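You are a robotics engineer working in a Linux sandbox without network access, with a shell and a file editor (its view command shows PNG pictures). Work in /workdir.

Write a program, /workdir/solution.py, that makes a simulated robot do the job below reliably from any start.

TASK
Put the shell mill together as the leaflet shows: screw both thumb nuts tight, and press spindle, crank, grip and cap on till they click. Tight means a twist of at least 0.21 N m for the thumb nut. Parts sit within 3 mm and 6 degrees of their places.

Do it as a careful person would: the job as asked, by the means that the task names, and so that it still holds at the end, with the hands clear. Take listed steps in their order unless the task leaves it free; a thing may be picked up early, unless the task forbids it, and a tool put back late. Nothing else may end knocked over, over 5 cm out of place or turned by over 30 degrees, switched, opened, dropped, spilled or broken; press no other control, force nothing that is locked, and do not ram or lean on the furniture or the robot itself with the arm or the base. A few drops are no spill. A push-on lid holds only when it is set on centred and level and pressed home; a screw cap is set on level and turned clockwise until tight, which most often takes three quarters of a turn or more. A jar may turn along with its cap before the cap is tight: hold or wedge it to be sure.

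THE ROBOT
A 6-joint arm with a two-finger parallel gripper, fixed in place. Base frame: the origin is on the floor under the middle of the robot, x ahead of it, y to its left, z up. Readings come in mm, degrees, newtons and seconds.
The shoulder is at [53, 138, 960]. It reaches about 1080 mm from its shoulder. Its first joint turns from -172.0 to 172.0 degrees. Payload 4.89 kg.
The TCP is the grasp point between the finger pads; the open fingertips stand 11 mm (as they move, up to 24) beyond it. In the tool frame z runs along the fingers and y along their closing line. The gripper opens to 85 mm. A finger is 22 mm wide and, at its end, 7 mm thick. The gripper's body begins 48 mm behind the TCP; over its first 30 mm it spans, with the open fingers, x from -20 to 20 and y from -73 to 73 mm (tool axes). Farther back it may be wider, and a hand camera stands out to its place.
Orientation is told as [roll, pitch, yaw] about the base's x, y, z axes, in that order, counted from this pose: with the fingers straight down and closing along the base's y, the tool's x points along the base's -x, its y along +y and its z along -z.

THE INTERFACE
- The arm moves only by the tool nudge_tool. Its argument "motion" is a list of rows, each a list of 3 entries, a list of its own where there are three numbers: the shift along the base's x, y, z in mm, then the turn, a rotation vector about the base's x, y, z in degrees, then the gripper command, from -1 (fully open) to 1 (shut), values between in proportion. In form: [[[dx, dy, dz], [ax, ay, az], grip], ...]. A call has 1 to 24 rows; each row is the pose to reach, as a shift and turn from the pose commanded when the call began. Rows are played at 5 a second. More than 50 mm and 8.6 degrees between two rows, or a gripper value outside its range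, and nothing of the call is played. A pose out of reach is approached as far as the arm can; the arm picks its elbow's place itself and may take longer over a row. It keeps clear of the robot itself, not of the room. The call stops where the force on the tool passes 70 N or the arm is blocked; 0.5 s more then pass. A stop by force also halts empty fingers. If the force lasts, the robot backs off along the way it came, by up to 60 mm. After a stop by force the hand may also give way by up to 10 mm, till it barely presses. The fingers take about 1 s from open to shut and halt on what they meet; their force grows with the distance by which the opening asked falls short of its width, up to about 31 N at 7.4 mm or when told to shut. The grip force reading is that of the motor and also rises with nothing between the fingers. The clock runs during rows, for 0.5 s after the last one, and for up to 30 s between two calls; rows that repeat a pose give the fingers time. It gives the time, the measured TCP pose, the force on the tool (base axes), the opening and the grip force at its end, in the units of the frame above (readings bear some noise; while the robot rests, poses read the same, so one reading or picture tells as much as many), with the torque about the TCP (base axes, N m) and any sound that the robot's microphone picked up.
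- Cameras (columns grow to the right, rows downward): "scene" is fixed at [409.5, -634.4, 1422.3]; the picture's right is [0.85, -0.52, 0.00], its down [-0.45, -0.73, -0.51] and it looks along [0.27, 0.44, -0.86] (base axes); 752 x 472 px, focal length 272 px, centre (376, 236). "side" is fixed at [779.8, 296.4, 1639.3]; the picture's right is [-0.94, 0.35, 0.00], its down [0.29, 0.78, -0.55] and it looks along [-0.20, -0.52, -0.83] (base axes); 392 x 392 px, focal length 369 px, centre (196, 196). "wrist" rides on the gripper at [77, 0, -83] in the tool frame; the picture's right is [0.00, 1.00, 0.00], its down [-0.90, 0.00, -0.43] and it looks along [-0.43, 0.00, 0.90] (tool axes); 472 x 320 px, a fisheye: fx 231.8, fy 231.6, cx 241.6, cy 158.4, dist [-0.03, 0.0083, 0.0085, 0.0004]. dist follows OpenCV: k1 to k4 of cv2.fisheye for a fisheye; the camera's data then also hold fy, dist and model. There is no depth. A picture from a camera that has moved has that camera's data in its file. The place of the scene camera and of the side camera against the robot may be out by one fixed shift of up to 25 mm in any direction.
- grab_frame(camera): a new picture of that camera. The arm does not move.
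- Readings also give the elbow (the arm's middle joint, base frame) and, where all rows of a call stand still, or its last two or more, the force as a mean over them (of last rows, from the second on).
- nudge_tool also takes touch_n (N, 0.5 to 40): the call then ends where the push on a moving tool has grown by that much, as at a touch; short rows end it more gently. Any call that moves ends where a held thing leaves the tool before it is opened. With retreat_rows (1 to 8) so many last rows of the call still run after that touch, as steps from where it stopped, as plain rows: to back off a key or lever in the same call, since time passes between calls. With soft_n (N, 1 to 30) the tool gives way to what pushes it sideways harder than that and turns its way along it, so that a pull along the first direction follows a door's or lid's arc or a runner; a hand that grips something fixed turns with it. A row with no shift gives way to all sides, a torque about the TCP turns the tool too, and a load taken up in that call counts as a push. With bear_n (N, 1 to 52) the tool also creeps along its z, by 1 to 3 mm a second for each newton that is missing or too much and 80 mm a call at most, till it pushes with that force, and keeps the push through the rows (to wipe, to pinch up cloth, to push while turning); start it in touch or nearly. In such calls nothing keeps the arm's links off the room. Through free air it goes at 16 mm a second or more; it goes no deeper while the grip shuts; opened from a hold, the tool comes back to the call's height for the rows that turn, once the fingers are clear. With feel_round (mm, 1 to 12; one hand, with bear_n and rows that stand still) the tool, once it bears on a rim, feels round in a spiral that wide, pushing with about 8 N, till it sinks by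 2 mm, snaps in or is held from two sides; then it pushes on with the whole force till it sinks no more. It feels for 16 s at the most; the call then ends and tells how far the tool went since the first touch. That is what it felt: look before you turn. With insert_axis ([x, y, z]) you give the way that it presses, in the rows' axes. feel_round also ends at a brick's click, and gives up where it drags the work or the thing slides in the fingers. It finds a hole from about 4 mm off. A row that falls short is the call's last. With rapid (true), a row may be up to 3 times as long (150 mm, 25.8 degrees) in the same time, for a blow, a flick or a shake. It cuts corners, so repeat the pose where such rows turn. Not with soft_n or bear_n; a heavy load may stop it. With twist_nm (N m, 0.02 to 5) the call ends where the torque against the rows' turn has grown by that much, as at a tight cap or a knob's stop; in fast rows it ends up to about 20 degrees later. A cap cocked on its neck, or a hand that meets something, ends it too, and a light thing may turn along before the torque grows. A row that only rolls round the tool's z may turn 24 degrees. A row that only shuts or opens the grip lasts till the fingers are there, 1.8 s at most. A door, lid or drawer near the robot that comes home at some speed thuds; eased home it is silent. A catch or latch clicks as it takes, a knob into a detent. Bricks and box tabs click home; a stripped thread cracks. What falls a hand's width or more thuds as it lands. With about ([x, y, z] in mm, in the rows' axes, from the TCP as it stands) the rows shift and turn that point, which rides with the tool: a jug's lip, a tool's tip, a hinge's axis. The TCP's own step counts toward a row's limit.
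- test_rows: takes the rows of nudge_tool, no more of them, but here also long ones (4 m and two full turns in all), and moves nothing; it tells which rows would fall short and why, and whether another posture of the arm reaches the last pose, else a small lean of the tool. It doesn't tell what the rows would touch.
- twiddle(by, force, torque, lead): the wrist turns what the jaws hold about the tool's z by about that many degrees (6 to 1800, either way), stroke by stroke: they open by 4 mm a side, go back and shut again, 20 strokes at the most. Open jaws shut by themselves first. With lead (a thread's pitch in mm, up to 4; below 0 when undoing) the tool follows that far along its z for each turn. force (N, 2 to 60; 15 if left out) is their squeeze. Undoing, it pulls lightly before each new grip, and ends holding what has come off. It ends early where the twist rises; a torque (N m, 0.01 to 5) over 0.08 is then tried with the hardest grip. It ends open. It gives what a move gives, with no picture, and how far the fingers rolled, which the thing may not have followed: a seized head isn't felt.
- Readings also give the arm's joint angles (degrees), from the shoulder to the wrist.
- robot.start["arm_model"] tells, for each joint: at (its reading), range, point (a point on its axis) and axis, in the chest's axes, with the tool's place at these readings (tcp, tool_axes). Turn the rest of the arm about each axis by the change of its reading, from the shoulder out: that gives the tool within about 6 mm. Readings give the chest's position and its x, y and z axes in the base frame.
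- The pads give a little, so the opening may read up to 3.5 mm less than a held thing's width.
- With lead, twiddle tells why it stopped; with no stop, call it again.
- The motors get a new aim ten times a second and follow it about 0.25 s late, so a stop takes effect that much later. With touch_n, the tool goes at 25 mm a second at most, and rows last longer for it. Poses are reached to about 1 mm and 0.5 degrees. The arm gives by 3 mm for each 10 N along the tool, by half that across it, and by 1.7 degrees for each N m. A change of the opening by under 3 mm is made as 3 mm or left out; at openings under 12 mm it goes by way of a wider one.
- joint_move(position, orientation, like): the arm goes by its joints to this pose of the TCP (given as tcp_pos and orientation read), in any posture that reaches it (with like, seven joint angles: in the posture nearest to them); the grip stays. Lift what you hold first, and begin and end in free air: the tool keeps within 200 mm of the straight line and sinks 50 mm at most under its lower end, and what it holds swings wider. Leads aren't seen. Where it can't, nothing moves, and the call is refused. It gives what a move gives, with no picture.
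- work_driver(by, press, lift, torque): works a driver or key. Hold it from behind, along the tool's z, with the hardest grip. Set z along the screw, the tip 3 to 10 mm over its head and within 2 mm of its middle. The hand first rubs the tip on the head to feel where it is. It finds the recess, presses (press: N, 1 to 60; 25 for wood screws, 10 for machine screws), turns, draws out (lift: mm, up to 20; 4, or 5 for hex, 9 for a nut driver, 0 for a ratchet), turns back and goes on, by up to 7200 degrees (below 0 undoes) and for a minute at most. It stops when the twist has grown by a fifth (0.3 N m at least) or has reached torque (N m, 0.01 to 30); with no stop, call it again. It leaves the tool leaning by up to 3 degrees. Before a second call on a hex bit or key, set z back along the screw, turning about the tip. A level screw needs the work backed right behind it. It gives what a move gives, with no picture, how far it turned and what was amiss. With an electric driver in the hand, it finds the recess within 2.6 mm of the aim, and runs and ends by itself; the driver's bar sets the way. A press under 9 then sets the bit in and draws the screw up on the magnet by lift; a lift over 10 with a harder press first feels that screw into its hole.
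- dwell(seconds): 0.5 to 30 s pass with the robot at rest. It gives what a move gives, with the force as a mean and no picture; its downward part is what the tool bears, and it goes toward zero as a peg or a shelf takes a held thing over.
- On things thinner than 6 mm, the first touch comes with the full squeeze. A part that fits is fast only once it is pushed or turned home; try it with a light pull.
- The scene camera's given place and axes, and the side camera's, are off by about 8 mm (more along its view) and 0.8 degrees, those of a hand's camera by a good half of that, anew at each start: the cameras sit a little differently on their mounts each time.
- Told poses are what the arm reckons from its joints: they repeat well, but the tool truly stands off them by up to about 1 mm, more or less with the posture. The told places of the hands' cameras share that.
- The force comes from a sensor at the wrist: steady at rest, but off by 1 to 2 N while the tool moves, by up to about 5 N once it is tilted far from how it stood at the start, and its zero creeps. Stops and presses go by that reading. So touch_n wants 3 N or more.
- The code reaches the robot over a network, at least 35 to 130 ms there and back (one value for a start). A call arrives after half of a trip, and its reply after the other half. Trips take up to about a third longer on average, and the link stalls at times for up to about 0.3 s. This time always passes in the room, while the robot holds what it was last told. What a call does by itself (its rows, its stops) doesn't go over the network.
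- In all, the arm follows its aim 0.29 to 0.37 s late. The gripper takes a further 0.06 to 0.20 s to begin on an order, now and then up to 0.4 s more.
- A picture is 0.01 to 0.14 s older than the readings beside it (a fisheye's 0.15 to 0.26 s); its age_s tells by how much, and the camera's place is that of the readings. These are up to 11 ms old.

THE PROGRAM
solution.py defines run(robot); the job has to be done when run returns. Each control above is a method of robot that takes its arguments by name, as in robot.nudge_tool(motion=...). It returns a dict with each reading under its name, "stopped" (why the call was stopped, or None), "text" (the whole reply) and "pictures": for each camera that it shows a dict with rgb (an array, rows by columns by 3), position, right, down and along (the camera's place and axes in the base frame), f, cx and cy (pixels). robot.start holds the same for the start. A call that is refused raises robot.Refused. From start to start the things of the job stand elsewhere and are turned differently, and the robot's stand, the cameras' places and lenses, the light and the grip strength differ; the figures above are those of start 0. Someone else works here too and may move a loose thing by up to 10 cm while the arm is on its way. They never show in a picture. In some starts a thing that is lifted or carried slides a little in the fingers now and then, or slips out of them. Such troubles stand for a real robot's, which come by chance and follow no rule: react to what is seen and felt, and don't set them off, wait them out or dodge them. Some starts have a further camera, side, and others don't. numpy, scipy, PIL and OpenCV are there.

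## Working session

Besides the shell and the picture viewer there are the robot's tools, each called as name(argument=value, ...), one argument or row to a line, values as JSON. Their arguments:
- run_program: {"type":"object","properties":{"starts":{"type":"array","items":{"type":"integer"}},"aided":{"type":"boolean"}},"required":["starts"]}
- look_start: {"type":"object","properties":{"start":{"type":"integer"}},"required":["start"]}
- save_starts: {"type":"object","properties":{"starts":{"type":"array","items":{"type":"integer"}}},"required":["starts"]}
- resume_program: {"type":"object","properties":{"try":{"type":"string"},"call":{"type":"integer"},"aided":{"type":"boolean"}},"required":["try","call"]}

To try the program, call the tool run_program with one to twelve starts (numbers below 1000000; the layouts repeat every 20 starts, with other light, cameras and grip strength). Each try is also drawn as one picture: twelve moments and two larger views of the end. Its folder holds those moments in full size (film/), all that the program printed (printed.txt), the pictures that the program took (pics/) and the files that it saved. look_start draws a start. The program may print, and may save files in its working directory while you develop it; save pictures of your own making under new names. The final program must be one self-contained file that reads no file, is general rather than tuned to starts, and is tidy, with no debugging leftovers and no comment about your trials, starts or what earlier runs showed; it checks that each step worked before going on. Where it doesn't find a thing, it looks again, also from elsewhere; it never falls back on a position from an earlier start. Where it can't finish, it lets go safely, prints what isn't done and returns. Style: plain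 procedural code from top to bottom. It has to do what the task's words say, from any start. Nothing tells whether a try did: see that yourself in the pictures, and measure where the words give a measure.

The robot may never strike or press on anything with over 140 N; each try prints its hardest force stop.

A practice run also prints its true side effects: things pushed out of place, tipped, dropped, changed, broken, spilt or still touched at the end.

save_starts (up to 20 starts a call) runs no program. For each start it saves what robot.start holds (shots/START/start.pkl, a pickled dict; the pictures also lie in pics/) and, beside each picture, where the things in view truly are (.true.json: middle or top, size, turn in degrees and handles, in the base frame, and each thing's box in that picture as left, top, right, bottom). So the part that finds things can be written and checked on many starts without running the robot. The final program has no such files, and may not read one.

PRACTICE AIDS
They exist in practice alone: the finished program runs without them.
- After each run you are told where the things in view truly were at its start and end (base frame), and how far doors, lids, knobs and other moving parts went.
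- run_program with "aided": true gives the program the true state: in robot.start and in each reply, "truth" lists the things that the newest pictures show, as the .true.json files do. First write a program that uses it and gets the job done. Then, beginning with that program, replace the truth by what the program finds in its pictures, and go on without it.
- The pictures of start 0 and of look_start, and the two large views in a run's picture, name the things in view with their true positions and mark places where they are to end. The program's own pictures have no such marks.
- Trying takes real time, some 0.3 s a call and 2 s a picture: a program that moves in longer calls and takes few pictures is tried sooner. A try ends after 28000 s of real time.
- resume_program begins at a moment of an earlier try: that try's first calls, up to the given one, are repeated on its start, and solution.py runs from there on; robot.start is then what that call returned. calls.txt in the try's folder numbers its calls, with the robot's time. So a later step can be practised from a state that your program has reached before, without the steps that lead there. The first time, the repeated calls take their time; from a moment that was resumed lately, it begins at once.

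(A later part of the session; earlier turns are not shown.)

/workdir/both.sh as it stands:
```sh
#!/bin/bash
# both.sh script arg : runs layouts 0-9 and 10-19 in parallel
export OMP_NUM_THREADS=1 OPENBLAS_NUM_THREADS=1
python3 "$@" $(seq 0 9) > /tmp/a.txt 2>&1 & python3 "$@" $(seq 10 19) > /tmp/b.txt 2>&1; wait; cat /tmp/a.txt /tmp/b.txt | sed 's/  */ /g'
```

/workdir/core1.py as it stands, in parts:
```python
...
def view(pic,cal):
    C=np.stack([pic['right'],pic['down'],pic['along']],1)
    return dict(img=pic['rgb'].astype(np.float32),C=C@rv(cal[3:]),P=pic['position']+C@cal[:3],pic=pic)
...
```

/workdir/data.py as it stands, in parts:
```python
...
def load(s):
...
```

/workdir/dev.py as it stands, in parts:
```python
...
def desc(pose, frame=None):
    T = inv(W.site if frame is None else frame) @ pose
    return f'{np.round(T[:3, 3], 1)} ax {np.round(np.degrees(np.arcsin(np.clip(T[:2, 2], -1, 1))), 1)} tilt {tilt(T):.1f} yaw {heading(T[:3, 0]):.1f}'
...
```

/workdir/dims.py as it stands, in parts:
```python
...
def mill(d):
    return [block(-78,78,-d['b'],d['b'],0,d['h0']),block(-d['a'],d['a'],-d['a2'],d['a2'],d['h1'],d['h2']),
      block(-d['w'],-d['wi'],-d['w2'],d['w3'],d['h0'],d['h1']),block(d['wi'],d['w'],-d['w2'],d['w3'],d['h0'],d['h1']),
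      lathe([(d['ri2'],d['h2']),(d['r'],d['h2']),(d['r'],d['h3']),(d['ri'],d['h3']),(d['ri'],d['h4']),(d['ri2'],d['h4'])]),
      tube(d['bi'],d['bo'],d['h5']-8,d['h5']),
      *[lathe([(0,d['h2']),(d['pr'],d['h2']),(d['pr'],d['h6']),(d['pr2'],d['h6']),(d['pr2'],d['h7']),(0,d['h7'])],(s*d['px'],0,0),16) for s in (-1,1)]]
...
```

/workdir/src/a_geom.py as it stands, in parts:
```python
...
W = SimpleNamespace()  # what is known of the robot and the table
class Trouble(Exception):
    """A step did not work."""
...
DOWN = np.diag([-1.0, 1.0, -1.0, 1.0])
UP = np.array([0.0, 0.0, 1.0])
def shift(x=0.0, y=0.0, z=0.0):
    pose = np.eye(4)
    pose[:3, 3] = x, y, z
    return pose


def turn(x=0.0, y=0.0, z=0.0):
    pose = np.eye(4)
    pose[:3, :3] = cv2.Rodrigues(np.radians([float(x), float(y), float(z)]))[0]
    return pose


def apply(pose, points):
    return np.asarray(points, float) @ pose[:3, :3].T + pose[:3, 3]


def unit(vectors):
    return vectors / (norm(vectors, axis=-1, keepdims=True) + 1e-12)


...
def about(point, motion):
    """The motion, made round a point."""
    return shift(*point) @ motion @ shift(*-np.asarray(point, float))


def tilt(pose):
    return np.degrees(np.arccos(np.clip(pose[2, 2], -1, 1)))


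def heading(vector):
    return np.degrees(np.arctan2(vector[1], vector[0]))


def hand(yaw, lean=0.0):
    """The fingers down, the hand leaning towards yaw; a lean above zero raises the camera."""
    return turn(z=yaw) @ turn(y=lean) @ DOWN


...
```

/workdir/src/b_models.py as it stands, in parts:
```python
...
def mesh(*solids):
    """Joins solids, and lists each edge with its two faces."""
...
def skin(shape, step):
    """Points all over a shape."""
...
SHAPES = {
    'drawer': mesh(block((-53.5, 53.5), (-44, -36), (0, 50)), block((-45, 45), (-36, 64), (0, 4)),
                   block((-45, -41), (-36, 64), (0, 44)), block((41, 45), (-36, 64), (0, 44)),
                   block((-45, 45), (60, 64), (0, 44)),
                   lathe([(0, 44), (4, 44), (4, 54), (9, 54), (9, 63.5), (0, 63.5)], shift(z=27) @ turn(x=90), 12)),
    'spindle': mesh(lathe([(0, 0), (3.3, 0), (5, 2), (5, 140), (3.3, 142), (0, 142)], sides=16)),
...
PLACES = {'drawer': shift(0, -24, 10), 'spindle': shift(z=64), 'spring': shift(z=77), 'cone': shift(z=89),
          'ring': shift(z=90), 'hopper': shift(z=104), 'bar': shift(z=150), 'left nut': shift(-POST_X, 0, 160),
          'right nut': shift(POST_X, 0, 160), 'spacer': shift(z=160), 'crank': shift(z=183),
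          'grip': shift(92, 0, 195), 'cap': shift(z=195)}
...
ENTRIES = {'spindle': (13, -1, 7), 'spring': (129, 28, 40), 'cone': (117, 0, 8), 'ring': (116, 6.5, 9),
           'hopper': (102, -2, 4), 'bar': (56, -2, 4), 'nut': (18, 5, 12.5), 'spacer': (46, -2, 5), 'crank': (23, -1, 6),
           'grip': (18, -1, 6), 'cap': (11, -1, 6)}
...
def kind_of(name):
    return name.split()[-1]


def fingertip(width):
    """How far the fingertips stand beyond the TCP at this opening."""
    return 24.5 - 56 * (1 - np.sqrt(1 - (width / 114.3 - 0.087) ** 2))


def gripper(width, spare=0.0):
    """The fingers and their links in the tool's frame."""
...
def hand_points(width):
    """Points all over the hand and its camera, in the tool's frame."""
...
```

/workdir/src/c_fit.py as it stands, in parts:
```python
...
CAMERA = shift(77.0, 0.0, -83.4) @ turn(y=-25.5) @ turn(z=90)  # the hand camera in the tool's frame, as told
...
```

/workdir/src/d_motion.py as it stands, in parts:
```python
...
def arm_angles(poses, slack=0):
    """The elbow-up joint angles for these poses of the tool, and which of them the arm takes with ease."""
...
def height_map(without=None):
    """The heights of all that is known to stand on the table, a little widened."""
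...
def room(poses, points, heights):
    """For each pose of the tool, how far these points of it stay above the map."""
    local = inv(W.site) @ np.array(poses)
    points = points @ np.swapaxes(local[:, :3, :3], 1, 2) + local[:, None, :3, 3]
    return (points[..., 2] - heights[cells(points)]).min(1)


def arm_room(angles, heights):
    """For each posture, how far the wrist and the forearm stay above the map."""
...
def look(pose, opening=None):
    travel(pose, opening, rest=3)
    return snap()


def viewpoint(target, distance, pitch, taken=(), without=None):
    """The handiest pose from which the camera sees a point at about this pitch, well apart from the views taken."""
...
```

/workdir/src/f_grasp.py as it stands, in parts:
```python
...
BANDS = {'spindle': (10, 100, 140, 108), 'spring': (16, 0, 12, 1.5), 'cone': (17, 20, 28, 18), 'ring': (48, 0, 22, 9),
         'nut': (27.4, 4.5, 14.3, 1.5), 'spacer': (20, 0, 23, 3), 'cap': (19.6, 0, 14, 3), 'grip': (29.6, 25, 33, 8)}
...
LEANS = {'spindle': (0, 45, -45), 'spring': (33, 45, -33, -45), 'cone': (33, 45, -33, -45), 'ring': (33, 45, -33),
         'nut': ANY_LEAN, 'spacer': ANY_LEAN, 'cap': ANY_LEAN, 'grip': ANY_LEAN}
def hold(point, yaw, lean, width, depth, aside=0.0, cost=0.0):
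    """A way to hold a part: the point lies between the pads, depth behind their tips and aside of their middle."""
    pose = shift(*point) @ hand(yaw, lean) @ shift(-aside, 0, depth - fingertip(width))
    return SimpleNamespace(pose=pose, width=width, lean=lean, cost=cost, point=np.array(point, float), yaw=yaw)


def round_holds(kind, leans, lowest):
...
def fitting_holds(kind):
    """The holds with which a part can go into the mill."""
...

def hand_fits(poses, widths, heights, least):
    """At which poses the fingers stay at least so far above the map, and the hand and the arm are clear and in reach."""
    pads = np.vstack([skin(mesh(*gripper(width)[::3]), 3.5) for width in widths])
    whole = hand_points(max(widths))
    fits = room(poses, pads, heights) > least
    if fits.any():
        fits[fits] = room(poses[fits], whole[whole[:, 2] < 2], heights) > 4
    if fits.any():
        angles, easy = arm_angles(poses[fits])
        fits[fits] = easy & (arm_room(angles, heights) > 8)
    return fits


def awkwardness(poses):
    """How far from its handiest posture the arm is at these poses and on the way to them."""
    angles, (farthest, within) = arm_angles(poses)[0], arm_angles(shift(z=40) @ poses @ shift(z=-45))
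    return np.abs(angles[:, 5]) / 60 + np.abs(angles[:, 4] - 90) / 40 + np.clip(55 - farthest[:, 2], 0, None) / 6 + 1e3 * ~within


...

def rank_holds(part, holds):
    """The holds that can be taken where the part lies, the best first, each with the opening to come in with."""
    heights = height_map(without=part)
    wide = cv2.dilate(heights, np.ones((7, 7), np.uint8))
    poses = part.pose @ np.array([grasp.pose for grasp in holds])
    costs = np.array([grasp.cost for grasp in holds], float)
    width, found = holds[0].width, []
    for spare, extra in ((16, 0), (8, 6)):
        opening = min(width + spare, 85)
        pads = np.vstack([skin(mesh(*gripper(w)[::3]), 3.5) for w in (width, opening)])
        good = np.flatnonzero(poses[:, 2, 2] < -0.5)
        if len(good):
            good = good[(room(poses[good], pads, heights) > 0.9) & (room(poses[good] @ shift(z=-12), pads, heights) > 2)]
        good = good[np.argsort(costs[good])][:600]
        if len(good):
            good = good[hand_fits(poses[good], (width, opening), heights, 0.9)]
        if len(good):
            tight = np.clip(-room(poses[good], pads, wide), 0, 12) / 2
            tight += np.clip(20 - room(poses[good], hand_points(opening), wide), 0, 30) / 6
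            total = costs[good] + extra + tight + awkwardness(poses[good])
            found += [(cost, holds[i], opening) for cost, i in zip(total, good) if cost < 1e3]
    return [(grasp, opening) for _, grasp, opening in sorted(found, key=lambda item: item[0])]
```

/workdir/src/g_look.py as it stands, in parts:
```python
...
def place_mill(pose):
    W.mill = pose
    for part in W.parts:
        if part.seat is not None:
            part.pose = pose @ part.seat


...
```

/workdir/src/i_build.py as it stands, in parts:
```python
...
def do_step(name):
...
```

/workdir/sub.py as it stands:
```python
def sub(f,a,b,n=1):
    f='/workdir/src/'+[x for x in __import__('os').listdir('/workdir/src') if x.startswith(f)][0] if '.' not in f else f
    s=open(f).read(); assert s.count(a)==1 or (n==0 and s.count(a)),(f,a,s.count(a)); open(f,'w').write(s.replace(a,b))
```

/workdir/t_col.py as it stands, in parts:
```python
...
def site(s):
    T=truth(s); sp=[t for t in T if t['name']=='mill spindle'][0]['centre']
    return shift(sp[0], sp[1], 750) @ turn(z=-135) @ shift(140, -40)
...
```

```bash
cd /workdir && cat > t_dry.py <<'EOF'
# planning only: no physics, no pictures
import pickle,sys,glob,time,os
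exec(''.join(open(f).read() for f in sorted(glob.glob('/workdir/src/*.py'))))
exec(open('/workdir/dev.py').read())
LOG=[]
def say(*a):
    if a[0] in ('set down','TROUBLE','push') or a[0]=='take' and (a[6]>0 and a[1] not in('spring','cone','ring','hopper','grip') or a[6]>50 or a[8]>13): LOG.append(' '.join(str(x) for x in a))
def keep(t): return ''
def miss(*a): return ''
def play(poses,opening=None,rest=0,**k):
    W.opening=W.opening if opening is None else opening
    W.aim=W.tool=list(poses)[-1]; W.angles=arm_angles([W.aim])[0][0]; W.width=W.opening if W.opening or not W.expect else W.expect; W.force=np.zeros(3); W.rows+=len(poses)+rest+4
    if 'bear_n' in k: W.clicks+=1
def snap(): return SimpleNamespace(tool=W.tool,pose=W.tool@CAMERA)
def fit(shape,pose,*a,**k): return pose,1.
def examine(part):
    views=[]
    for pitch in (88,50): views.append(look(viewpoint(apply(part.pose,SHAPES[part.kind].middle),150+.6*max(SHAPES[part.kind].size),pitch,views,part)))
def seen_in_hand(v): return W.in_hand,1.
def follow_mill(v): return 1.
def draw_all(*a): return ''
def tighten(*a): pass
def survey(): raise Trouble('survey')
_take,_let=take,let_go
def take(p,g,o): W.expect=g.width; _take(p,g,o)
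def let_go(*a): W.expect=0; _let(*a)
def recover(t): raise t
if __name__=='__main__':
  for s in map(int,sys.argv[2:]):
    vars(W).update(pickle.load(open(f'v/world{s}.pkl','rb'))); W.opening=85; W.expect=0; W.clicks=0; W.rows=0; LOG.clear(); t0=time.time()
    play([W.site@shift(300,-50,227)@hand(0)])
    for name in PLACES:
        try: do_step(name)
        except Trouble as t:
            part=min([p for p in W.parts if p.kind==kind_of(name) and not p.name] or W.parts,key=lambda p:tilt(p.pose))
            LOG.append(f'!!! {name}: {t} {desc(part.pose)}'); W.held=None; W.expect=0; part.name,part.seat=name,PLACES[name]; place_mill(W.mill); play([W.site@shift(0,-50,327)@hand(0)])
    print(s,f'{time.time()-t0:.0f}s rows {W.rows}'); print('\n'.join('     '+l for l in LOG if sys.argv[1]=='v' or '!!!' in l),flush=True)
EOF
./both.sh t_dry.py v | grep -v '^$' | cut -c1-150
```

```text
0 23s rows 3103
 set down cone [-159. -99. 0.] ax [-0. -0.] tilt 0.0 yaw -0.0 hand tilt 0
 take bar [30. 0. 10.] 0 0 hand tilt 15 38 0.5
 set down crank [200.7 -21.3 7.8] ax [ 11.7 -38.1] tilt 40.5 yaw 29.6 hand tilt 51
1 33s rows 3079
 set down cap [-159. -67. 0.] ax [0. 0.] tilt 0.0 yaw 30.0 hand tilt 0
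 take drawer [ 0. -40. 50.] 0 0 hand tilt 5 24 0
 !!! right nut: the fingers have no room at the nut [357.3 -16.4 -10.6] ax [-3.4 -7.6] tilt 8.3 yaw -21.2
 take spacer [ 0. 0. 11.5] 0 -80 hand tilt 9 36 17.0
 set down spacer [189.3 22.5 6.4] ax [18.7 33.8] tilt 40.0 yaw 60.0 hand tilt 40
 set down crank [245.6 -57.3 8.6] ax [41.7 14.5] tilt 45.3 yaw 124.1 hand tilt 51
 take grip [ 0. 0. 29.] 0 -20 hand tilt 60 45.6 3.0
2 50s rows 3407
 set down ring [-175. -83. 0.] ax [ 0. -0.] tilt 0.0 yaw -0.0 hand tilt 0
 set down ring [-175. -83. 0.] ax [ 0. -0.] tilt 0.0 yaw 0.0 hand tilt 0
 set down ring [-175. -83. 0.] ax [ 0. -0.] tilt 0.0 yaw 0.0 hand tilt 0
 set down ring [-175. -83. 0.] ax [ 0. -0.] tilt 0.0 yaw 0.0 hand tilt 0
 set down ring [-175. -83. 0.] ax [ 0. -0.] tilt 0.0 yaw 0.0 hand tilt 0
 !!! ring: the ring could not be turned the right way up [-175. -83. 0.] ax [-0. 0.] tilt 0.0 yaw 0.0
 set down crank [ 236.6 -127.1 7.6] ax [37.9 -7.8] tilt 39.0 yaw 89.3 hand tilt 51
3 24s rows 3253
 take drawer [ 0. -40. 50.] 180 0 hand tilt 7 24 0
 take nut [0. 0. 9.4] 180 20 hand tilt 20 43.4 2.6
 take nut [0. 0. 9.4] 165 65 hand tilt 7 43.4 12.2
 set down nut [241. -51. -0.] ax [0. 0.] tilt 0.0 yaw -120.0 hand tilt 65
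 take spacer [ 0. 0. 11.5] 0 -35 hand tilt 54 36 13.8
 set down crank [200.6 -37.2 7.7] ax [ 11.3 -37.6] tilt 39.8 yaw 29.4 hand tilt 51
 set down grip [ 273. -131. -0.] ax [0. 0.] tilt 0.0 yaw -150.0 hand tilt 65
4 25s rows 3205
 set down cone [-143. -131. 0.] ax [ 0. -0.] tilt 0.0 yaw -120.0 hand tilt 20
 set down spring [-191. -83. 0.] ax [-0. 0.] tilt 0.0 yaw 30.0 hand tilt 0
 take drawer [ 0. -40. 50.] 180 0 hand tilt 6 24 0
 set down crank [203. 16.9 7.6] ax [-27.7 25.2] tilt 39.1 yaw -120.8 hand tilt 51
 take grip [ 0. 0. 29.] 0 -20 hand tilt 52 45.6 3.0
5 23s rows 2746
 set down cone [-143. -131. 0.] ax [0. 0.] tilt 0.0 yaw 0.0 hand tilt 0
 take drawer [ 0. -40. 50.] 180 0 hand tilt 9 24 0
 !!! spring: the fingers have no room at the spring [-127.9 -199.1 -10. ] ax [ 0. -0.] tilt 0.0 yaw -17.7
 take nut [0. 0. 9.4] 345 -20 hand tilt 34 43.4 5.9
 take grip [ 0. 0. 29.] 0 0 hand tilt 58 45.6 0.0
6 25s rows 3205
 set down cone [-239. 29. 0.] ax [0. 0.] tilt 0.0 yaw -0.0 hand tilt 0
 set down crank [ 198. -129.6 31.1] ax [ 28.6 -45.9] tilt 59.7 yaw 25.6 hand tilt 51
 set down crank [ 247.8 -127.3 32.9] ax [ 9.4 16.9] tilt 19.4 yaw 79.1 hand tilt 51
7 24s rows 2799
 !!! bar: the fingers have no room at the bar [345.4 72.9 -3.2] ax [38.2 3.5] tilt 38.4 yaw 95.3
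 set down crank [233.3 -0.6 7.7] ax [-11.1 37.3] tilt 39.5 yaw -150.4 hand tilt 51
 take grip [ 0. 0. 29.] 15 0 hand tilt 56 45.6 0.2
8 40s rows 3286
 set down ring [-159. -115. 0.] ax [-0. 0.] tilt 0.0 yaw 0.0 hand tilt 0
 take spacer [ 0. 0. 11.5] 15 20 hand tilt 20 36 5.6
 set down crank [ 256.3 -126.3 7.8] ax [39.5 -7.8] tilt 40.5 yaw 94.3 hand tilt 51
 set down grip [ 257. -115. 0.] ax [0. 0.] tilt 0.0 yaw -150.0 hand tilt 65
9 22s rows 2797
 take bar [30. 0. 10.] 0 0 hand tilt 14 38 0.5
 take nut [0. 0. 9.4] 165 20 hand tilt 20 43.4 3.2
 take spacer [ 0. 0. 11.5] 0 -35 hand tilt 53 36 16.2
10 57s rows 3559
 set down cap [-143. -131. -0.] ax [0. 0.] tilt 0.0 yaw 0.0 hand tilt 0
 take drawer [ 0. -40. 50.] 0 0 hand tilt 6 24 0
 set down ring [-271. -115. 0.] ax [0. 0.] tilt 0.0 yaw 0.0 hand tilt 0
 set down ring [-271. -115. 0.] ax [0. 0.] tilt 0.0 yaw 0.0 hand tilt 0
 set down ring [-271. -115. 0.] ax [0. 0.] tilt 0.0 yaw 0.0 hand tilt 0
 set down ring [-271. -115. 0.] ax [0. 0.] tilt 0.0 yaw 0.0 hand tilt 0
 !!! ring: the ring could not be turned the right way up [-271. -115. 0.] ax [ 0. -0.] tilt 0.0 yaw 0.0
 take spacer [ 0. 0. 11.5] 345 -80 hand tilt 10 36 16.7
 set down spacer [221.3 22.5 6.4] ax [18.7 33.8] tilt 40.0 yaw 79.3 hand tilt 40
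 set down crank [ 271.1 -110.6 8.5] ax [44.4 -6.8] tilt 45.2 yaw 93.3 hand tilt 51
 take grip [ 0. 0. 29.] 15 -20 hand tilt 56 45.6 3.9
11 24s rows 2896
 set down cone [-159. -99. 0.] ax [0. 0.] tilt 0.0 yaw -0.0 hand tilt 0
 take drawer [ 0. -40. 50.] 0 0 hand tilt 7 24 0
 take grip [ 0. 0. 29.] 15 -20 hand tilt 58 45.6 3.0
12 24s rows 2779
13 30s rows 3260
 take spacer [ 0. 0. 11.5] 0 20 hand tilt 20 36 5.6
 set down crank [ 198.2 -129.9 30.5] ax [ 29.3 -55.7] tilt 73.8 yaw 26.9 hand tilt 51
 set down crank [ 197.7 -128.3 33.3] ax [ 23. -13.8] tilt 27.2 yaw 20.0 hand tilt 51
 set down grip [ 273. -115. 0.] ax [-0. -0.] tilt 0.0 yaw -150.0 hand tilt 65
14 47s rows 3322
 take drawer [ 0. -40. 50.] 180 0 hand tilt 6 24 0
 set down ring [-271. 13. 0.] ax [ 0. -0.] tilt 0.0 yaw -30.0 hand tilt 0
 set down ring [-271. 13. 0.] ax [ 0. -0.] tilt 0.0 yaw -30.0 hand tilt 0
 set down ring [-271. 13. 0.] ax [ 0. -0.] tilt 0.0 yaw -30.0 hand tilt 0
 set down ring [-271. 13. 0.] ax [ 0. -0.] tilt 0.0 yaw -30.0 hand tilt 0
 !!! ring: the ring could not be turned the right way up [-271. 13. 0.] ax [-0. -0.] tilt 0.0 yaw -30.0
 take nut [0. 0. 9.4] 15 0 hand tilt 54 43.4 3.2
 set down crank [ 255. -110.7 7.7] ax [38.5 -7.9] tilt 39.6 yaw 92.5 hand tilt 51
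15 18s rows 2922
 set down spring [-159. -115. -0.] ax [-0. -0.] tilt 0.0 yaw -0.0 hand tilt 0
 take drawer [ 0. -40. 50.] 180 0 hand tilt 11 24 0
 take nut [0. 0. 9.4] 345 -20 hand tilt 31 43.4 4.3
16 28s rows 3109
 take spring [0. 0. 6.] 180 65 hand tilt 24 32 13.4
 set down spring [-258.7 15.1 5.7] ax [ 37.8 -20.7] tilt 45.0 yaw -30.0 hand tilt 20
 set down crank [ 148.9 -126.8 7.7] ax [ -7.8 -38.7] tilt 39.8 yaw -0.4 hand tilt 51
 take grip [ 0. 0. 29.] 345 -20 hand tilt 54 45.6 3.4
17 72s rows 3596
 set down ring [-159. -115. 0.] ax [-0. 0.] tilt 0.0 yaw -0.0 hand tilt 0
 set down ring [-159. -115. 0.] ax [-0. 0.] tilt 0.0 yaw 0.0 hand tilt 0
 set down ring [-159. -115. 0.] ax [-0. 0.] tilt 0.0 yaw -0.0 hand tilt 0
 set down ring [-159. -115. 0.] ax [-0. 0.] tilt 0.0 yaw 0.0 hand tilt 0
 set down ring [-159. -115. 0.] ax [-0. 0.] tilt 0.0 yaw -0.0 hand tilt 0
 !!! ring: the ring could not be turned the right way up [-159. -115. 0.] ax [ 0. -0.] tilt 0.0 yaw 0.0
 take nut [0. 0. 9.4] 165 35 hand tilt 15 43.4 5.9
 take spacer [ 0. 0. 11.5] 345 -48 hand tilt 41 36 16.4
 set down crank [ 264.7 -111.8 30.2] ax [45. 6.5] tilt 45.8 yaw 85.0 hand tilt 51
 take cap [0. 0. 7.] 180 80 hand tilt 14 35.6 14.3
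 set down cap [-195.1 -83. 5. ] ax [30. -0.] tilt 30.0 yaw -0.0 hand tilt 50
18 36s rows 3239
 take nut [0. 0. 9.4] 345 -35 hand tilt 20 43.4 7.4
 take nut [0. 0. 9.4] 0 -65 hand tilt 24 43.4 12.8
 set down nut [255.2 -6.1 2.8] ax [12.2 21.5] tilt 25.0 yaw 60.0 hand tilt 40
 set down crank [199.8 -37.8 27.7] ax [-40.2 -7.6] tilt 41.3 yaw -93.5 hand tilt 51
 set down grip [241. -51. 0.] ax [-0. -0.] tilt 0.0 yaw -120.0 hand tilt 65
19 19s rows 2972
 set down crank [268.6 -95.1 7.6] ax [38.1 -7.8] tilt 39.2 yaw 89.3 hand tilt 51
```

```bash
cd /workdir && cat > t_x.py <<'EOF'
from t_dry import *
for s in range(20):
    vars(W).update(pickle.load(open(f'v/world{s}.pkl','rb'))); W.held=None
    W.parts=[p for p in W.parts if p.name]; h=height_map()
    out=[]
    for kind in ('ring','cone','spring'):
        holds=sorted([g for g in fitting_holds(kind) if g.yaw==0],key=lambda g:g.cost)
        for lean in LEANS[kind]:
            gs=[g for g in holds if g.lean==lean]
            if not gs: continue
            r=''
            for yaw in (75,90,105,270):
                seat=PLACES[kind]@turn(z=yaw); entry,stop,_=ENTRIES[kind]
                P=np.array([W.mill@shift(z=max(stop,0))@seat@g.pose for g in gs[:8]])
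                a,e=arm_angles(P); e2=arm_angles(shift(z=entry+30)@P)[1]
                pads=np.vstack([skin(mesh(*gripper(w)[::3]),3.5) for w in (gs[0].width,gs[0].width+10)]); whole=hand_points(gs[0].width+10)
                c=[room(P,pads,h)>-1.5, room(P,whole[whole[:,2]<2],h)>4, e, arm_room(a,h)>8, e2]
                r+=' '+('+' if np.all(c,0).any() else ''.join(n for n,x in zip('phRaH',c) if not x.any()) or '?')
            out.append(f'{kind[0]}{lean}[{r[1:]}]')
    print(s,W.mill[:2,3].round(),' '.join(out))
print([(g.lean,round(g.cost,1),apply(g.pose,[(-11,0,fingertip(48)),(11,0,fingertip(48))])[:,2].round(1)) for g in sorted(fitting_holds('ring'),key=lambda g:g.cost) if g.yaw==0][:12])
EOF
python3 t_x.py
```

```text
0 [ 552. -255.] r33[h h h hRH] r45[h + h RH] r-33[h h h hRH] c33[+ + + RH] c45[+ + + RH] c-33[+ + + RH] c-45[+ + + RH] s33[+ + + RH] s45[+ + + RH] s-33[+ + + RH] s-45[+ + + RH]
1 [ 411. -396.] r33[h h h h] r45[h + h +] r-33[h h h hRH] c33[+ + + +] c45[+ + + +] c-33[+ + + RH] c-45[+ + + RH] s33[+ + + +] s45[+ + + +] s-33[+ + + RH] s-45[+ + + RH]
2 [ 515. -503.] r33[h h h hRH] r45[hH H hH RH] r-33[h h h hRH] c33[+ + + RH] c45[H H H RH] c-33[+ + + RH] c-45[+ + + RH] s33[+ + + RH] s45[H H H RH] s-33[+ + + RH] s-45[+ + + RH]
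3 [ 481. -326.] r33[h h h hRH] r45[h + h RH] r-33[h h h hRH] c33[+ + + RH] c45[+ + + RH] c-33[+ + + RH] c-45[+ + + RH] s33[+ + + RH] s45[+ + + RH] s-33[+ + + RH] s-45[+ + + RH]
4 [ 551. -254.] r33[h h h hRH] r45[h + h RH] r-33[h h h hRH] c33[+ + + RH] c45[+ + + RH] c-33[+ + + RH] c-45[+ + + RH] s33[+ + + RH] s45[+ + + RH] s-33[+ + + RH] s-45[+ + + RH]
5 [ 482. -325.] r33[h h h hRH] r45[h + h RH] r-33[h h h hRH] c33[+ + + RH] c45[+ + + RH] c-33[+ + + RH] c-45[+ + + RH] s33[+ + + RH] s45[+ + + RH] s-33[+ + + RH] s-45[+ + + RH]
6 [ 588. -361.] r33[h h h hRH] r45[h + h RH] r-33[h h h hRH] c33[+ + + RH] c45[+ + + RH] c-33[+ + + RH] c-45[+ + + RH] s33[+ + + RH] s45[+ H H RH] s-33[+ + + RH] s-45[+ + + RH]
7 [ 516. -361.] r33[h h h hRH] r45[h + h RH] r-33[h h h hRH] c33[+ + + RH] c45[+ + + RH] c-33[+ + + RH] c-45[+ + + RH] s33[+ + + RH] s45[+ + + RH] s-33[+ + + RH] s-45[+ + + RH]
8 [ 481. -396.] r33[h h h hRH] r45[h + h RH] r-33[h h h hRH] c33[+ + + RH] c45[+ + + RH] c-33[+ + + RH] c-45[+ + + RH] s33[+ + + RH] s45[+ + + RH] s-33[+ + + RH] s-45[+ + + RH]
9 [ 517. -289.] r33[h h h hRH] r45[h + h RH] r-33[h h h hRH] c33[+ + + RH] c45[+ + + RH] c-33[+ + + RH] c-45[+ + + RH] s33[+ + + RH] s45[+ + + RH] s-33[+ + + RH] s-45[+ + + RH]
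10 [ 516. -502.] r33[h h h hRH] r45[hH H hH RH] r-33[h h h hRH] c33[+ + + RH] c45[H H H RH] c-33[+ + + RH] c-45[+ + + RH] s33[+ + + RH] s45[H H H RH] s-33[+ + + RH] s-45[+ + + RH]
11 [ 444. -362.] r33[h h h hRH] r45[h + h RH] r-33[h h h hRH] c33[+ + + RH] c45[+ + + RH] c-33[+ + + RH] c-45[+ + + RH] s33[+ + + RH] s45[+ + + RH] s-33[+ + + RH] s-45[+ + + RH]
12 [ 516. -361.] r33[h h h hRH] r45[h + h RH] r-33[h h h hRH] c33[+ + + RH] c45[+ + + RH] c-33[+ + + RH] c-45[+ + + RH] s33[+ + + RH] s45[+ + + RH] s-33[+ + + RH] s-45[+ + + RH]
13 [ 482. -325.] r33[h h h hRH] r45[h + h RH] r-33[h h h hRH] c33[+ + + RH] c45[+ + + RH] c-33[+ + + RH] c-45[+ + + RH] s33[+ + + RH] s45[+ + + RH] s-33[+ + + RH] s-45[+ + + RH]
14 [ 623. -325.] r33[h h h hRH] r45[h H hH RH] r-33[h h h hRH] c33[+ + + RH] c45[+ H H RH] c-33[+ + + RH] c-45[+ + + RH] s33[+ + + RH] s45[+ H H RH] s-33[+ + + RH] s-45[+ + + RH]
15 [ 550. -396.] r33[h h h hRH] r45[h + h RH] r-33[h h h hRH] c33[+ + + RH] c45[+ + + RH] c-33[+ + + RH] c-45[+ + + RH] s33[+ + + RH] s45[+ + + RH] s-33[+ + + RH] s-45[+ + + RH]
16 [ 446. -431.] r33[h h h hRH] r45[h + h RH] r-33[h h h hRH] c33[+ + + RH] c45[+ + + RH] c-33[+ + + RH] c-45[+ + + RH] s33[+ + + RH] s45[+ + + RH] s-33[+ + + RH] s-45[+ + + RH]
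17 [ 622. -324.] r33[h h h hRH] r45[h H hH RH] r-33[h h h hRH] c33[+ + + RH] c45[+ H H RH] c-33[+ + + RH] c-45[+ + + RH] s33[+ + + RH] s45[+ H H RH] s-33[+ + + RH] s-45[+ + + RH]
18 [ 517. -291.] r33[h h h hRH] r45[h + h RH] r-33[h h h hRH] c33[+ + + RH] c45[+ + + RH] c-33[+ + + RH] c-45[+ + + RH] s33[+ + + RH] s45[+ + + RH] s-33[+ + + RH] s-45[+ + + RH]
19 [ 515. -360.] r33[h h h hRH] r45[h + h RH] r-33[h h h hRH] c33[+ + + RH] c45[+ + + RH] c-33[+ + + RH] c-45[+ + + RH] s33[+ + + RH] s45[+ + + RH] s-33[+ + + RH] s-45[+ + + RH]
[(33, np.float64(9.5), array([ 9.5, 21.5])), (33, np.float64(10.2), array([ 9.2, 21.1])), (33, np.float64(10.7), array([10.8, 22.8])), (33, np.float64(11.8), array([10.4, 22.4])), (33, np.float64(12.2), array([12.1, 24. ])), (-33, np.float64(12.5), array([21.5,  9.5])), (45, np.float64(12.8), array([ 9.6, 25.1])), (-33, np.float64(13.2), array([21.1,  9.2])), (-33, np.float64(13.7), array([22.8, 10.8])), (-33, np.float64(14.8), array([22.4, 10.4])), (-33, np.float64(15.2), array([24. , 12.1]))]
```

```bash
cd /workdir && python3 - <<'EOF'
from sub import sub
sub('f_',"'ring': (33, 45, -33),","'ring': (38, 42, 45, -36),")
sub('f_',"""    return SimpleNamespace(pose=pose, width=width, lean=lean, cost=cost, point=np.array(point, float), yaw=yaw)
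""","""    return SimpleNamespace(pose=pose, width=width, lean=lean, cost=cost, point=np.array(point, float), yaw=yaw,
                           swing=np.eye(4))
""")
sub('f_',"""def round_holds(kind, leans, lowest):
    width, low, high, _ = BANDS[kind]
    band, holds = np.c_[np.zeros((40, 2)), np.linspace(low, high, 40)], []
    for (rank, lean), aside, depth in product(enumerate(leans), (-6, -3, 0, 3, 6), np.arange(-6, 14, 1.5)):
""","""def round_holds(kind, leans, lowest, least=5.5):
    \"\"\"Holds across a round part in which at least so much of its band lies on the pads.\"\"\"
    width, low, high, _ = BANDS[kind]
    band, holds = np.c_[np.zeros((40, 2)), np.linspace(low, high, 40)], []
    for (rank, lean), aside, depth in product(enumerate(leans), (-8, -6, -3, 0, 3, 6, 8), np.arange(-6, 14, 1.5)):
""")
sub('f_',"""        if touching >= 5.5 and clear and (lean or not aside):
            cost = 1.5 * rank + 12 * (1 - touching / (high - low)) + 0.15 * abs(aside) + 0.2 * abs(min(depth, 7) - 7)
""","""        if touching >= least and clear and (least < 5 or abs(aside) <= 6 * bool(lean)):
            cost = 1.5 * rank + 12 * (1 - touching / (high - low)) + 0.15 * abs(aside) + 0.2 * abs(min(depth, 7) - 7)
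            cost += 3 * max(0, 5.5 - touching) + 2 * max(0, abs(aside) - 6)
""")
sub('f_',"""        return round_holds(part.kind, leans, 1.5)
    places, wide, thick = ((0, -25, 25), 22, 10) if part.kind == 'bar' else ((46, 32, 60), 14, 9)
    across = unit(np.cross(UP, part.pose[:3, 0]))
    width, holds = wide * abs(across @ part.pose[:3, 1]) + thick * abs(across @ part.pose[:3, 2]), []
    for (rank, x), end, depth in product(enumerate(places), (0, 180), (7, 5.5, 4, 2.5)):
        point = np.array([x, 0, thick / 2])
        grasp = hold(apply(part.pose, point), heading(part.pose[:3, 0]) + end, 0, width, depth, cost=2 * rank + 7 - depth)
        grasp.pose, grasp.point = inv(part.pose) @ grasp.pose, point
        holds.append(grasp)
    return holds
""","""        return round_holds(part.kind, leans, 1.5, 2.5)
    places, wide, thick = ((0, -25, 25, -48, 48), 22, 10) if part.kind == 'bar' else ((46, 32, 60), 14, 9)
    side = min((0, 90, 180, 270), key=lambda roll: tilt(part.pose @ turn(x=roll)) + 10 * (roll > 0))
    width, deep = (thick, wide) if side % 180 else (wide, thick)
    holds = []
    for (rank, x), end, askew, reach in product(enumerate(places), (0, 180), (0, 8, -8, 16, -16), (2, 3.5, 5, 6.5)):
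        grasp = hold((x, 0, thick / 2), end, 0, width, deep / 2 - reach, cost=1.5 * rank + reach + abs(askew) / 4)
        grasp.swing = about(grasp.point, turn(x=askew))  # the part turns so as the pads meet its faces
        grasp.pose = about(grasp.point, turn(x=side + askew)) @ grasp.pose
        holds.append(grasp)
    return holds
""")
sub('h_',"part, grasp, inv(view.tool) @ part.pose\n","part, grasp, inv(view.tool) @ part.pose @ grasp.swing\n")
sub('h_',"""    ways = [np.eye(4)] + [hand(0, lean) @ turn(x=roll) @ W.in_hand for lean in range(-50, 51, 10) for roll in range(-50, 51, 5)]
""","""    swings = [turn(y=angle) if part.kind in BANDS else turn(x=angle) for angle in range(-75, 76, 3)]
    ways = [np.eye(4)] + [swing @ DOWN @ W.in_hand for swing in swings]
""")
EOF
./both.sh t_dry.py v | grep -v '^$' | grep -v "take drawer\|take grip\|set down \(cone\|ring\|cap\|spring\).*tilt 0.0" | cut -c1-150
```

```text
0 32s rows 2887
 take bar [30. 0. 10.] 0 0 hand tilt 15 38 0.5
 take crank [46. 0. 4.5] 0 0 hand tilt 1 25 2.0
 set down crank [ 187.5 -128.6 10.4] ax [60. -0.] tilt 60.0 yaw 90.0 hand tilt 30
 !!! crank: the fingers have no room at the crank [ 187.5 -128.6 2.4] ax [60. -0.] tilt 60.0 yaw 90.0
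1 39s rows 3151
 take nut [0. 0. 9.4] 60 20 hand tilt 13 43.4 11.6
 set down nut [257. -19. 0.] ax [0. 0.] tilt 0.0 yaw 0.0 hand tilt 20
 take spacer [ 0. 0. 11.5] 0 -80 hand tilt 9 36 17.0
 set down spacer [189.4 22.8 6.1] ax [17.9 32.2] tilt 38.0 yaw 60.0 hand tilt 42
 take crank [46. 0. 4.5] 0 0 hand tilt 7 25 2.0
 set down crank [ 213.5 -119.7 10.4] ax [ 48.6 -25.7] tilt 60.0 yaw 60.0 hand tilt 30
 !!! crank: the fingers have no room at the crank [ 213.5 -119.7 2.4] ax [ 48.6 -25.7] tilt 60.0 yaw 60.0
2 30s rows 2855
 take ring [ 0. 0. 11.] 90 -36 hand tilt 36 64 16.2
 take crank [46. 0. 4.5] 0 0 hand tilt 2 25 2.0
 set down crank [ 229.5 -119.7 10.4] ax [ 48.6 -25.7] tilt 60.0 yaw 60.0 hand tilt 30
 !!! crank: the fingers have no room at the crank [ 229.5 -119.7 2.4] ax [ 48.6 -25.7] tilt 60.0 yaw 60.0
3 34s rows 3054
 take nut [0. 0. 9.4] 180 20 hand tilt 20 43.4 2.6
 take nut [0. 0. 9.4] 165 65 hand tilt 7 43.4 12.2
 set down nut [241. -51. -0.] ax [0. 0.] tilt 0.0 yaw -120.0 hand tilt 65
 take spacer [ 0. 0. 11.5] 0 -35 hand tilt 54 36 13.8
 take crank [46. 0. 4.5] 0 0 hand tilt 1 25 2.0
 set down crank [ 198.8 -101. 10.4] ax [ 25.7 -48.6] tilt 60.0 yaw 30.0 hand tilt 30
 !!! crank: the fingers have no room at the crank [ 198.8 -101. 2.4] ax [ 25.7 -48.6] tilt 60.0 yaw 30.0
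 set down grip [ 273. -131. -0.] ax [0. 0.] tilt 0.0 yaw -150.0 hand tilt 65
4 20s rows 2531
 !!! drawer: the fingers have no room at the cone [-370.9 -83.1 -2.6] ax [-5.6 0.1] tilt 5.6 yaw -131.3
 take crank [46. 0. 4.5] 180 0 hand tilt 2 25 2.0
 set down crank [283.2 -81. 10.4] ax [-25.7 48.6] tilt 60.0 yaw -150.0 hand tilt 30
 !!! crank: the fingers have no room at the crank [283.2 -81. 2.4] ax [-25.7 48.6] tilt 60.0 yaw -150.0
5 29s rows 3050
 take nut [0. 0. 9.4] 345 -20 hand tilt 34 43.4 5.9
6 33s rows 3053
 take crank [46. 0. 4.5] 0 0 hand tilt 20 25 3.5
 set down crank [ 229.8 -103.9 9.7] ax [ 44.5 -23.9] tilt 54.0 yaw 60.0 hand tilt 36
7 21s rows 2887
 take bar [-48. 0. 5.] 0 0 hand tilt 22 38 13.5
 set down bar [-175. -67. 0.] ax [ 0. -0.] tilt 0.0 yaw 120.0 hand tilt 0
 take crank [46. 0. 4.5] 180 0 hand tilt 2 25 2.0
 set down crank [251.2 -1. 10.4] ax [-25.7 48.6] tilt 60.0 yaw -150.0 hand tilt 30
 !!! crank: the fingers have no room at the crank [251.2 -1. 2.4] ax [-25.7 48.6] tilt 60.0 yaw -150.0
8 29s rows 3057
 take spacer [ 0. 0. 11.5] 15 20 hand tilt 20 36 5.6
 take crank [46. 0. 4.5] 0 0 hand tilt 5 25 2.0
 set down crank [ 229.5 -119.7 10.4] ax [ 48.6 -25.7] tilt 60.0 yaw 60.0 hand tilt 30
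 !!! crank: the fingers have no room at the crank [ 229.5 -119.7 2.4] ax [ 48.6 -25.7] tilt 60.0 yaw 60.0
 set down grip [ 257. -115. 0.] ax [0. 0.] tilt 0.0 yaw -150.0 hand tilt 65
9 14s rows 2797
 take bar [30. 0. 10.] 0 0 hand tilt 14 38 0.5
 take nut [0. 0. 9.4] 165 20 hand tilt 20 43.4 3.2
 take spacer [ 0. 0. 11.5] 0 -35 hand tilt 53 36 16.2
10 39s rows 3010
 take ring [ 0. 0. 11.] 105 -36 hand tilt 36 64 16.2
 take spacer [ 0. 0. 11.5] 345 -80 hand tilt 10 36 16.7
 set down spacer [237.4 22.8 6.1] ax [17.9 32.2] tilt 38.0 yaw 78.8 hand tilt 42
 take crank [46. 0. 4.5] 0 0 hand tilt 6 25 2.0
 set down crank [ 229.5 -119.7 10.4] ax [ 48.6 -25.7] tilt 60.0 yaw 60.0 hand tilt 30
 !!! crank: the fingers have no room at the crank [ 229.5 -119.7 2.4] ax [ 48.6 -25.7] tilt 60.0 yaw 60.0
11 30s rows 2890
12 24s rows 2777
13 31s rows 2745
 take spacer [ 0. 0. 11.5] 0 20 hand tilt 20 36 5.6
 !!! crank: the fingers have no room at the crank [ 138.1 -150.3 15.9] ax [-31.1 -40.5] tilt 123.9 yaw -35.8
 set down grip [ 273. -115. 0.] ax [-0. -0.] tilt 0.0 yaw -150.0 hand tilt 65
14 17s rows 2808
 take nut [0. 0. 9.4] 15 0 hand tilt 54 43.4 3.2
 take crank [46. 0. 4.5] 0 0 hand tilt 3 25 2.0
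 set down crank [ 187.5 -128.6 10.4] ax [60. -0.] tilt 60.0 yaw 90.0 hand tilt 30
 !!! crank: the fingers have no room at the crank [ 187.5 -128.6 2.4] ax [60. -0.] tilt 60.0 yaw 90.0
15 20s rows 2921
 take nut [0. 0. 9.4] 345 -20 hand tilt 31 43.4 4.3
16 28s rows 2889
 take spring [0. 0. 6.] 180 65 hand tilt 24 32 13.4
 set down spring [-258.6 15.1 5.6] ax [ 37. -20.3] tilt 44.0 yaw -30.0 hand tilt 21
 take crank [46. 0. 4.5] 0 0 hand tilt 1 25 2.0
 set down crank [ 147.4 -109.5 10.4] ax [ -0. -60.] tilt 60.0 yaw 0.0 hand tilt 30
 !!! crank: the fingers have no room at the crank [ 147.4 -109.5 2.4] ax [ -0. -60.] tilt 60.0 yaw 0.0
17 24s rows 3043
 take nut [0. 0. 9.4] 165 35 hand tilt 15 43.4 5.9
 take spacer [ 0. 0. 11.5] 345 -48 hand tilt 41 36 16.4
 take crank [46. 0. 4.5] 0 0 hand tilt 8 25 2.0
 set down crank [ 187.5 -128.6 10.4] ax [60. 0.] tilt 60.0 yaw 90.0 hand tilt 30
 !!! crank: the fingers have no room at the crank [ 187.5 -128.6 2.4] ax [60. 0.] tilt 60.0 yaw 90.0
 take cap [0. 0. 7.] 180 80 hand tilt 14 35.6 14.3
 set down cap [-179. -83. 4.9] ax [29. 0.] tilt 29.0 yaw 0.0 hand tilt 51
18 31s rows 3040
 take nut [0. 0. 9.4] 345 -35 hand tilt 20 43.4 7.4
 take nut [0. 0. 9.4] 0 -65 hand tilt 24 43.4 12.8
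 set down nut [255.3 -5.9 2.6] ax [11.3 19.8] tilt 23.0 yaw 60.0 hand tilt 42
 take crank [46. 0. 4.5] 180 0 hand tilt 4 25 2.0
 set down crank [252.5 1.7 10.4] ax [-48.6 25.7] tilt 60.0 yaw -120.0 hand tilt 30
 !!! crank: the fingers have no room at the crank [252.5 1.7 2.4] ax [-48.6 25.7] tilt 60.0 yaw -120.0
 set down grip [241. -51. 0.] ax [-0. -0.] tilt 0.0 yaw -120.0 hand tilt 65
19 15s rows 2759
 take crank [46. 0. 4.5] 0 0 hand tilt 2 25 2.0
 set down crank [ 229.5 -103.7 10.4] ax [ 48.6 -25.7] tilt 60.0 yaw 60.0 hand tilt 30
 !!! crank: the fingers have no room at the crank [ 229.5 -103.7 2.4] ax [ 48.6 -25.7] tilt 60.0 yaw 60.0
```

```bash
cd /workdir && python3 - <<'EOF'
from sub import sub
sub('f_',"""    for (rank, x), end, askew, reach in product(enumerate(places), (0, 180), (0, 8, -8, 16, -16), (2, 3.5, 5, 6.5)):
        grasp = hold((x, 0, thick / 2), end, 0, width, deep / 2 - reach, cost=1.5 * rank + reach + abs(askew) / 4)
""","""    for (rank, x), end, askew, contact in product(enumerate(places), (0, 180), (0, 8, -8, 16, -16), (6.5, 5, 3.5)):
        grasp = hold((x, 0, thick / 2), end, 0, width, contact - deep / 2, cost=1.5 * (rank + 6.5 - contact) + abs(askew) / 4)
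""")
s=open('src/f_grasp.py').read()
i=s.index("def rank_holds")
s=s[:i]+'''def rank_holds(part, holds):
    """The holds that can be taken where the part lies, the best first, each with the opening to come in with."""
    heights = height_map(without=part)
    wide = cv2.dilate(heights, np.ones((7, 7), np.uint8))
    holds = sorted(holds, key=lambda grasp: grasp.cost)
    poses, width, found = part.pose @ np.array([grasp.pose for grasp in holds]), holds[0].width, []
    downward = np.flatnonzero(poses[:, 2, 2] < -0.5)
    for batch, (spare, extra) in product(np.array_split(downward, len(downward) // 300 + 1), ((16, 0), (8, 6))):
        if not len(batch) or (len(found) > 250 and holds[batch[0]].cost > min(found)[0]):
            break
        opening = min(width + spare, 85)
        pads = pad_points((width, opening))
        good = batch[room(poses[batch] @ shift(z=-12), pads, heights) > 2]
        good = good[hand_fits(poses[good], (width, opening), heights, 0.9)] if len(good) else good
        if len(good):
            tight = np.clip(-room(poses[good], pads, wide), 0, 12) / 2
            tight += np.clip(20 - room(poses[good], hand_points(opening), wide), 0, 30) / 6
            costs = [holds[i].cost + extra for i in good] + tight + awkwardness(poses[good])
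            found += [(cost, i, opening) for cost, i in zip(costs, good) if cost < 1e3]
    return [(holds[i], opening) for _, i, opening in sorted(found)]


'''
s=s.replace('''def hand_fits(poses, widths, heights, least):''','''def pad_points(widths):
    return np.vstack([skin(mesh(*gripper(width)[::3]), 3.5) for width in widths])


def hand_fits(poses, widths, heights, least):''').replace('''    pads = np.vstack([skin(mesh(*gripper(width)[::3]), 3.5) for width in widths])
    whole = hand_points(max(widths))
    fits = room(poses, pads, heights) > least
''','''    whole = hand_points(max(widths))
    fits = room(poses, pad_points(widths), heights) > least
''')
open('src/f_grasp.py','w').write(s)
EOF
./both.sh t_dry.py v | grep -v '^$' | grep -v "take drawer\|take grip\|set down \(cone\|ring\|cap\|spring\).*tilt 0.0\|take crank .46. 0. 4.5. \(0\|180\) 0 hand tilt . " | cut -c1-150
```

```text
0 14s rows 3100
 take bar [30. 0. 10.] 0 0 hand tilt 15 38 0.5
 set down crank [199.4 -22.1 8.1] ax [ 19.5 -35.4] tilt 42.0 yaw 30.0 hand tilt 48
1 26s rows 3349
 take nut [0. 0. 9.4] 60 20 hand tilt 13 43.4 11.6
 set down nut [257. -19. 0.] ax [0. 0.] tilt 0.0 yaw 0.0 hand tilt 20
 take spacer [ 0. 0. 11.5] 0 -80 hand tilt 9 36 17.0
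 set down spacer [189.4 22.8 6.1] ax [17.9 32.2] tilt 38.0 yaw 60.0 hand tilt 42
 set down crank [199.4 -54.1 8.1] ax [ 19.5 -35.4] tilt 42.0 yaw 30.0 hand tilt 48
2 23s rows 3074
 take ring [ 0. 0. 11.] 90 -36 hand tilt 36 64 16.2
 set down crank [ 196.1 -124.6 8.1] ax [35.4 19.5] tilt 42.0 yaw 120.0 hand tilt 48
3 28s rows 3250
 take nut [0. 0. 9.4] 180 20 hand tilt 20 43.4 2.6
 take nut [0. 0. 9.4] 165 65 hand tilt 7 43.4 12.2
 set down nut [241. -51. -0.] ax [0. 0.] tilt 0.0 yaw -120.0 hand tilt 65
 take spacer [ 0. 0. 11.5] 0 -35 hand tilt 54 36 13.8
 set down crank [199.4 -86.1 8.1] ax [ 19.5 -35.4] tilt 42.0 yaw 30.0 hand tilt 48
 set down grip [ 273. -131. -0.] ax [0. 0.] tilt 0.0 yaw -150.0 hand tilt 65
4 21s rows 3242
 set down crank [266.6 -15.9 8.1] ax [-19.5 35.4] tilt 42.0 yaw -150.0 hand tilt 48
5 17s rows 3050
 take nut [0. 0. 9.4] 345 -20 hand tilt 34 43.4 5.9
6 20s rows 3062
 take crank [46. 0. 4.5] 0 0 hand tilt 20 25 0.0
 set down crank [ 252.8 -128.6 8.1] ax [42. -0.] tilt 42.0 yaw 90.0 hand tilt 48
7 15s rows 3138
 take bar [-48. 0. 5.] 0 0 hand tilt 22 38 10.8
 set down bar [-175. -67. 0.] ax [ 0. -0.] tilt 0.0 yaw 120.0 hand tilt 0
 set down crank [234.6 0.1 8.1] ax [-19.5 35.4] tilt 42.0 yaw -150.0 hand tilt 48
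8 30s rows 3286
 take spacer [ 0. 0. 11.5] 15 20 hand tilt 20 36 5.6
 set down crank [ 268.8 -128.6 8.1] ax [42. -0.] tilt 42.0 yaw 90.0 hand tilt 48
 set down grip [ 257. -115. 0.] ax [0. 0.] tilt 0.0 yaw -150.0 hand tilt 65
9 13s rows 2797
 take bar [30. 0. 10.] 0 0 hand tilt 14 38 0.5
 take nut [0. 0. 9.4] 165 20 hand tilt 20 43.4 3.2
 take spacer [ 0. 0. 11.5] 0 -35 hand tilt 53 36 16.2
10 26s rows 3226
 take ring [ 0. 0. 11.] 105 -36 hand tilt 36 64 16.2
 take spacer [ 0. 0. 11.5] 345 -80 hand tilt 10 36 16.7
 set down spacer [237.4 22.8 6.1] ax [17.9 32.2] tilt 38.0 yaw 78.8 hand tilt 42
 set down crank [ 268.8 -112.6 8.1] ax [42. 0.] tilt 42.0 yaw 90.0 hand tilt 48
11 25s rows 2890
12 21s rows 2777
13 31s rows 2744
 take spacer [ 0. 0. 11.5] 0 20 hand tilt 20 36 5.6
 !!! crank: the fingers have no room at the crank [ 138.1 -150.3 15.9] ax [-31.1 -40.5] tilt 123.9 yaw -35.8
 set down grip [ 273. -115. 0.] ax [-0. -0.] tilt 0.0 yaw -150.0 hand tilt 65
14 17s rows 2999
 take nut [0. 0. 9.4] 15 0 hand tilt 54 43.4 3.2
 set down crank [268.8 -96.6 8.1] ax [42. -0.] tilt 42.0 yaw 90.0 hand tilt 48
15 20s rows 2921
 take nut [0. 0. 9.4] 345 -20 hand tilt 31 43.4 4.3
16 25s rows 3097
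 take spring [0. 0. 6.] 180 65 hand tilt 24 32 13.4
 set down spring [-258.6 15.1 5.6] ax [ 37. -20.3] tilt 44.0 yaw -30.0 hand tilt 21
 set down crank [199.4 -70.1 8.1] ax [ 19.5 -35.4] tilt 42.0 yaw 30.0 hand tilt 48
17 25s rows 3240
 take nut [0. 0. 9.4] 165 35 hand tilt 15 43.4 5.9
 take spacer [ 0. 0. 11.5] 345 -48 hand tilt 41 36 16.4
 set down crank [268.8 -96.6 8.1] ax [42. -0.] tilt 42.0 yaw 90.0 hand tilt 48
 take cap [0. 0. 7.] 180 80 hand tilt 14 35.6 14.3
 set down cap [-179. -83. 4.9] ax [29. 0.] tilt 29.0 yaw 0.0 hand tilt 51
18 24s rows 3248
 take nut [0. 0. 9.4] 345 -35 hand tilt 20 43.4 7.4
 take nut [0. 0. 9.4] 0 -65 hand tilt 24 43.4 12.8
 set down nut [255.3 -5.9 2.6] ax [11.3 19.8] tilt 23.0 yaw 60.0 hand tilt 42
 set down crank [219.5 2.3 8.1] ax [-35.4 19.5] tilt 42.0 yaw -120.0 hand tilt 48
 set down grip [241. -51. 0.] ax [-0. -0.] tilt 0.0 yaw -120.0 hand tilt 65
19 14s rows 2970
 set down crank [ 268.8 -112.6 8.1] ax [42. -0.] tilt 42.0 yaw 90.0 hand tilt 48
```

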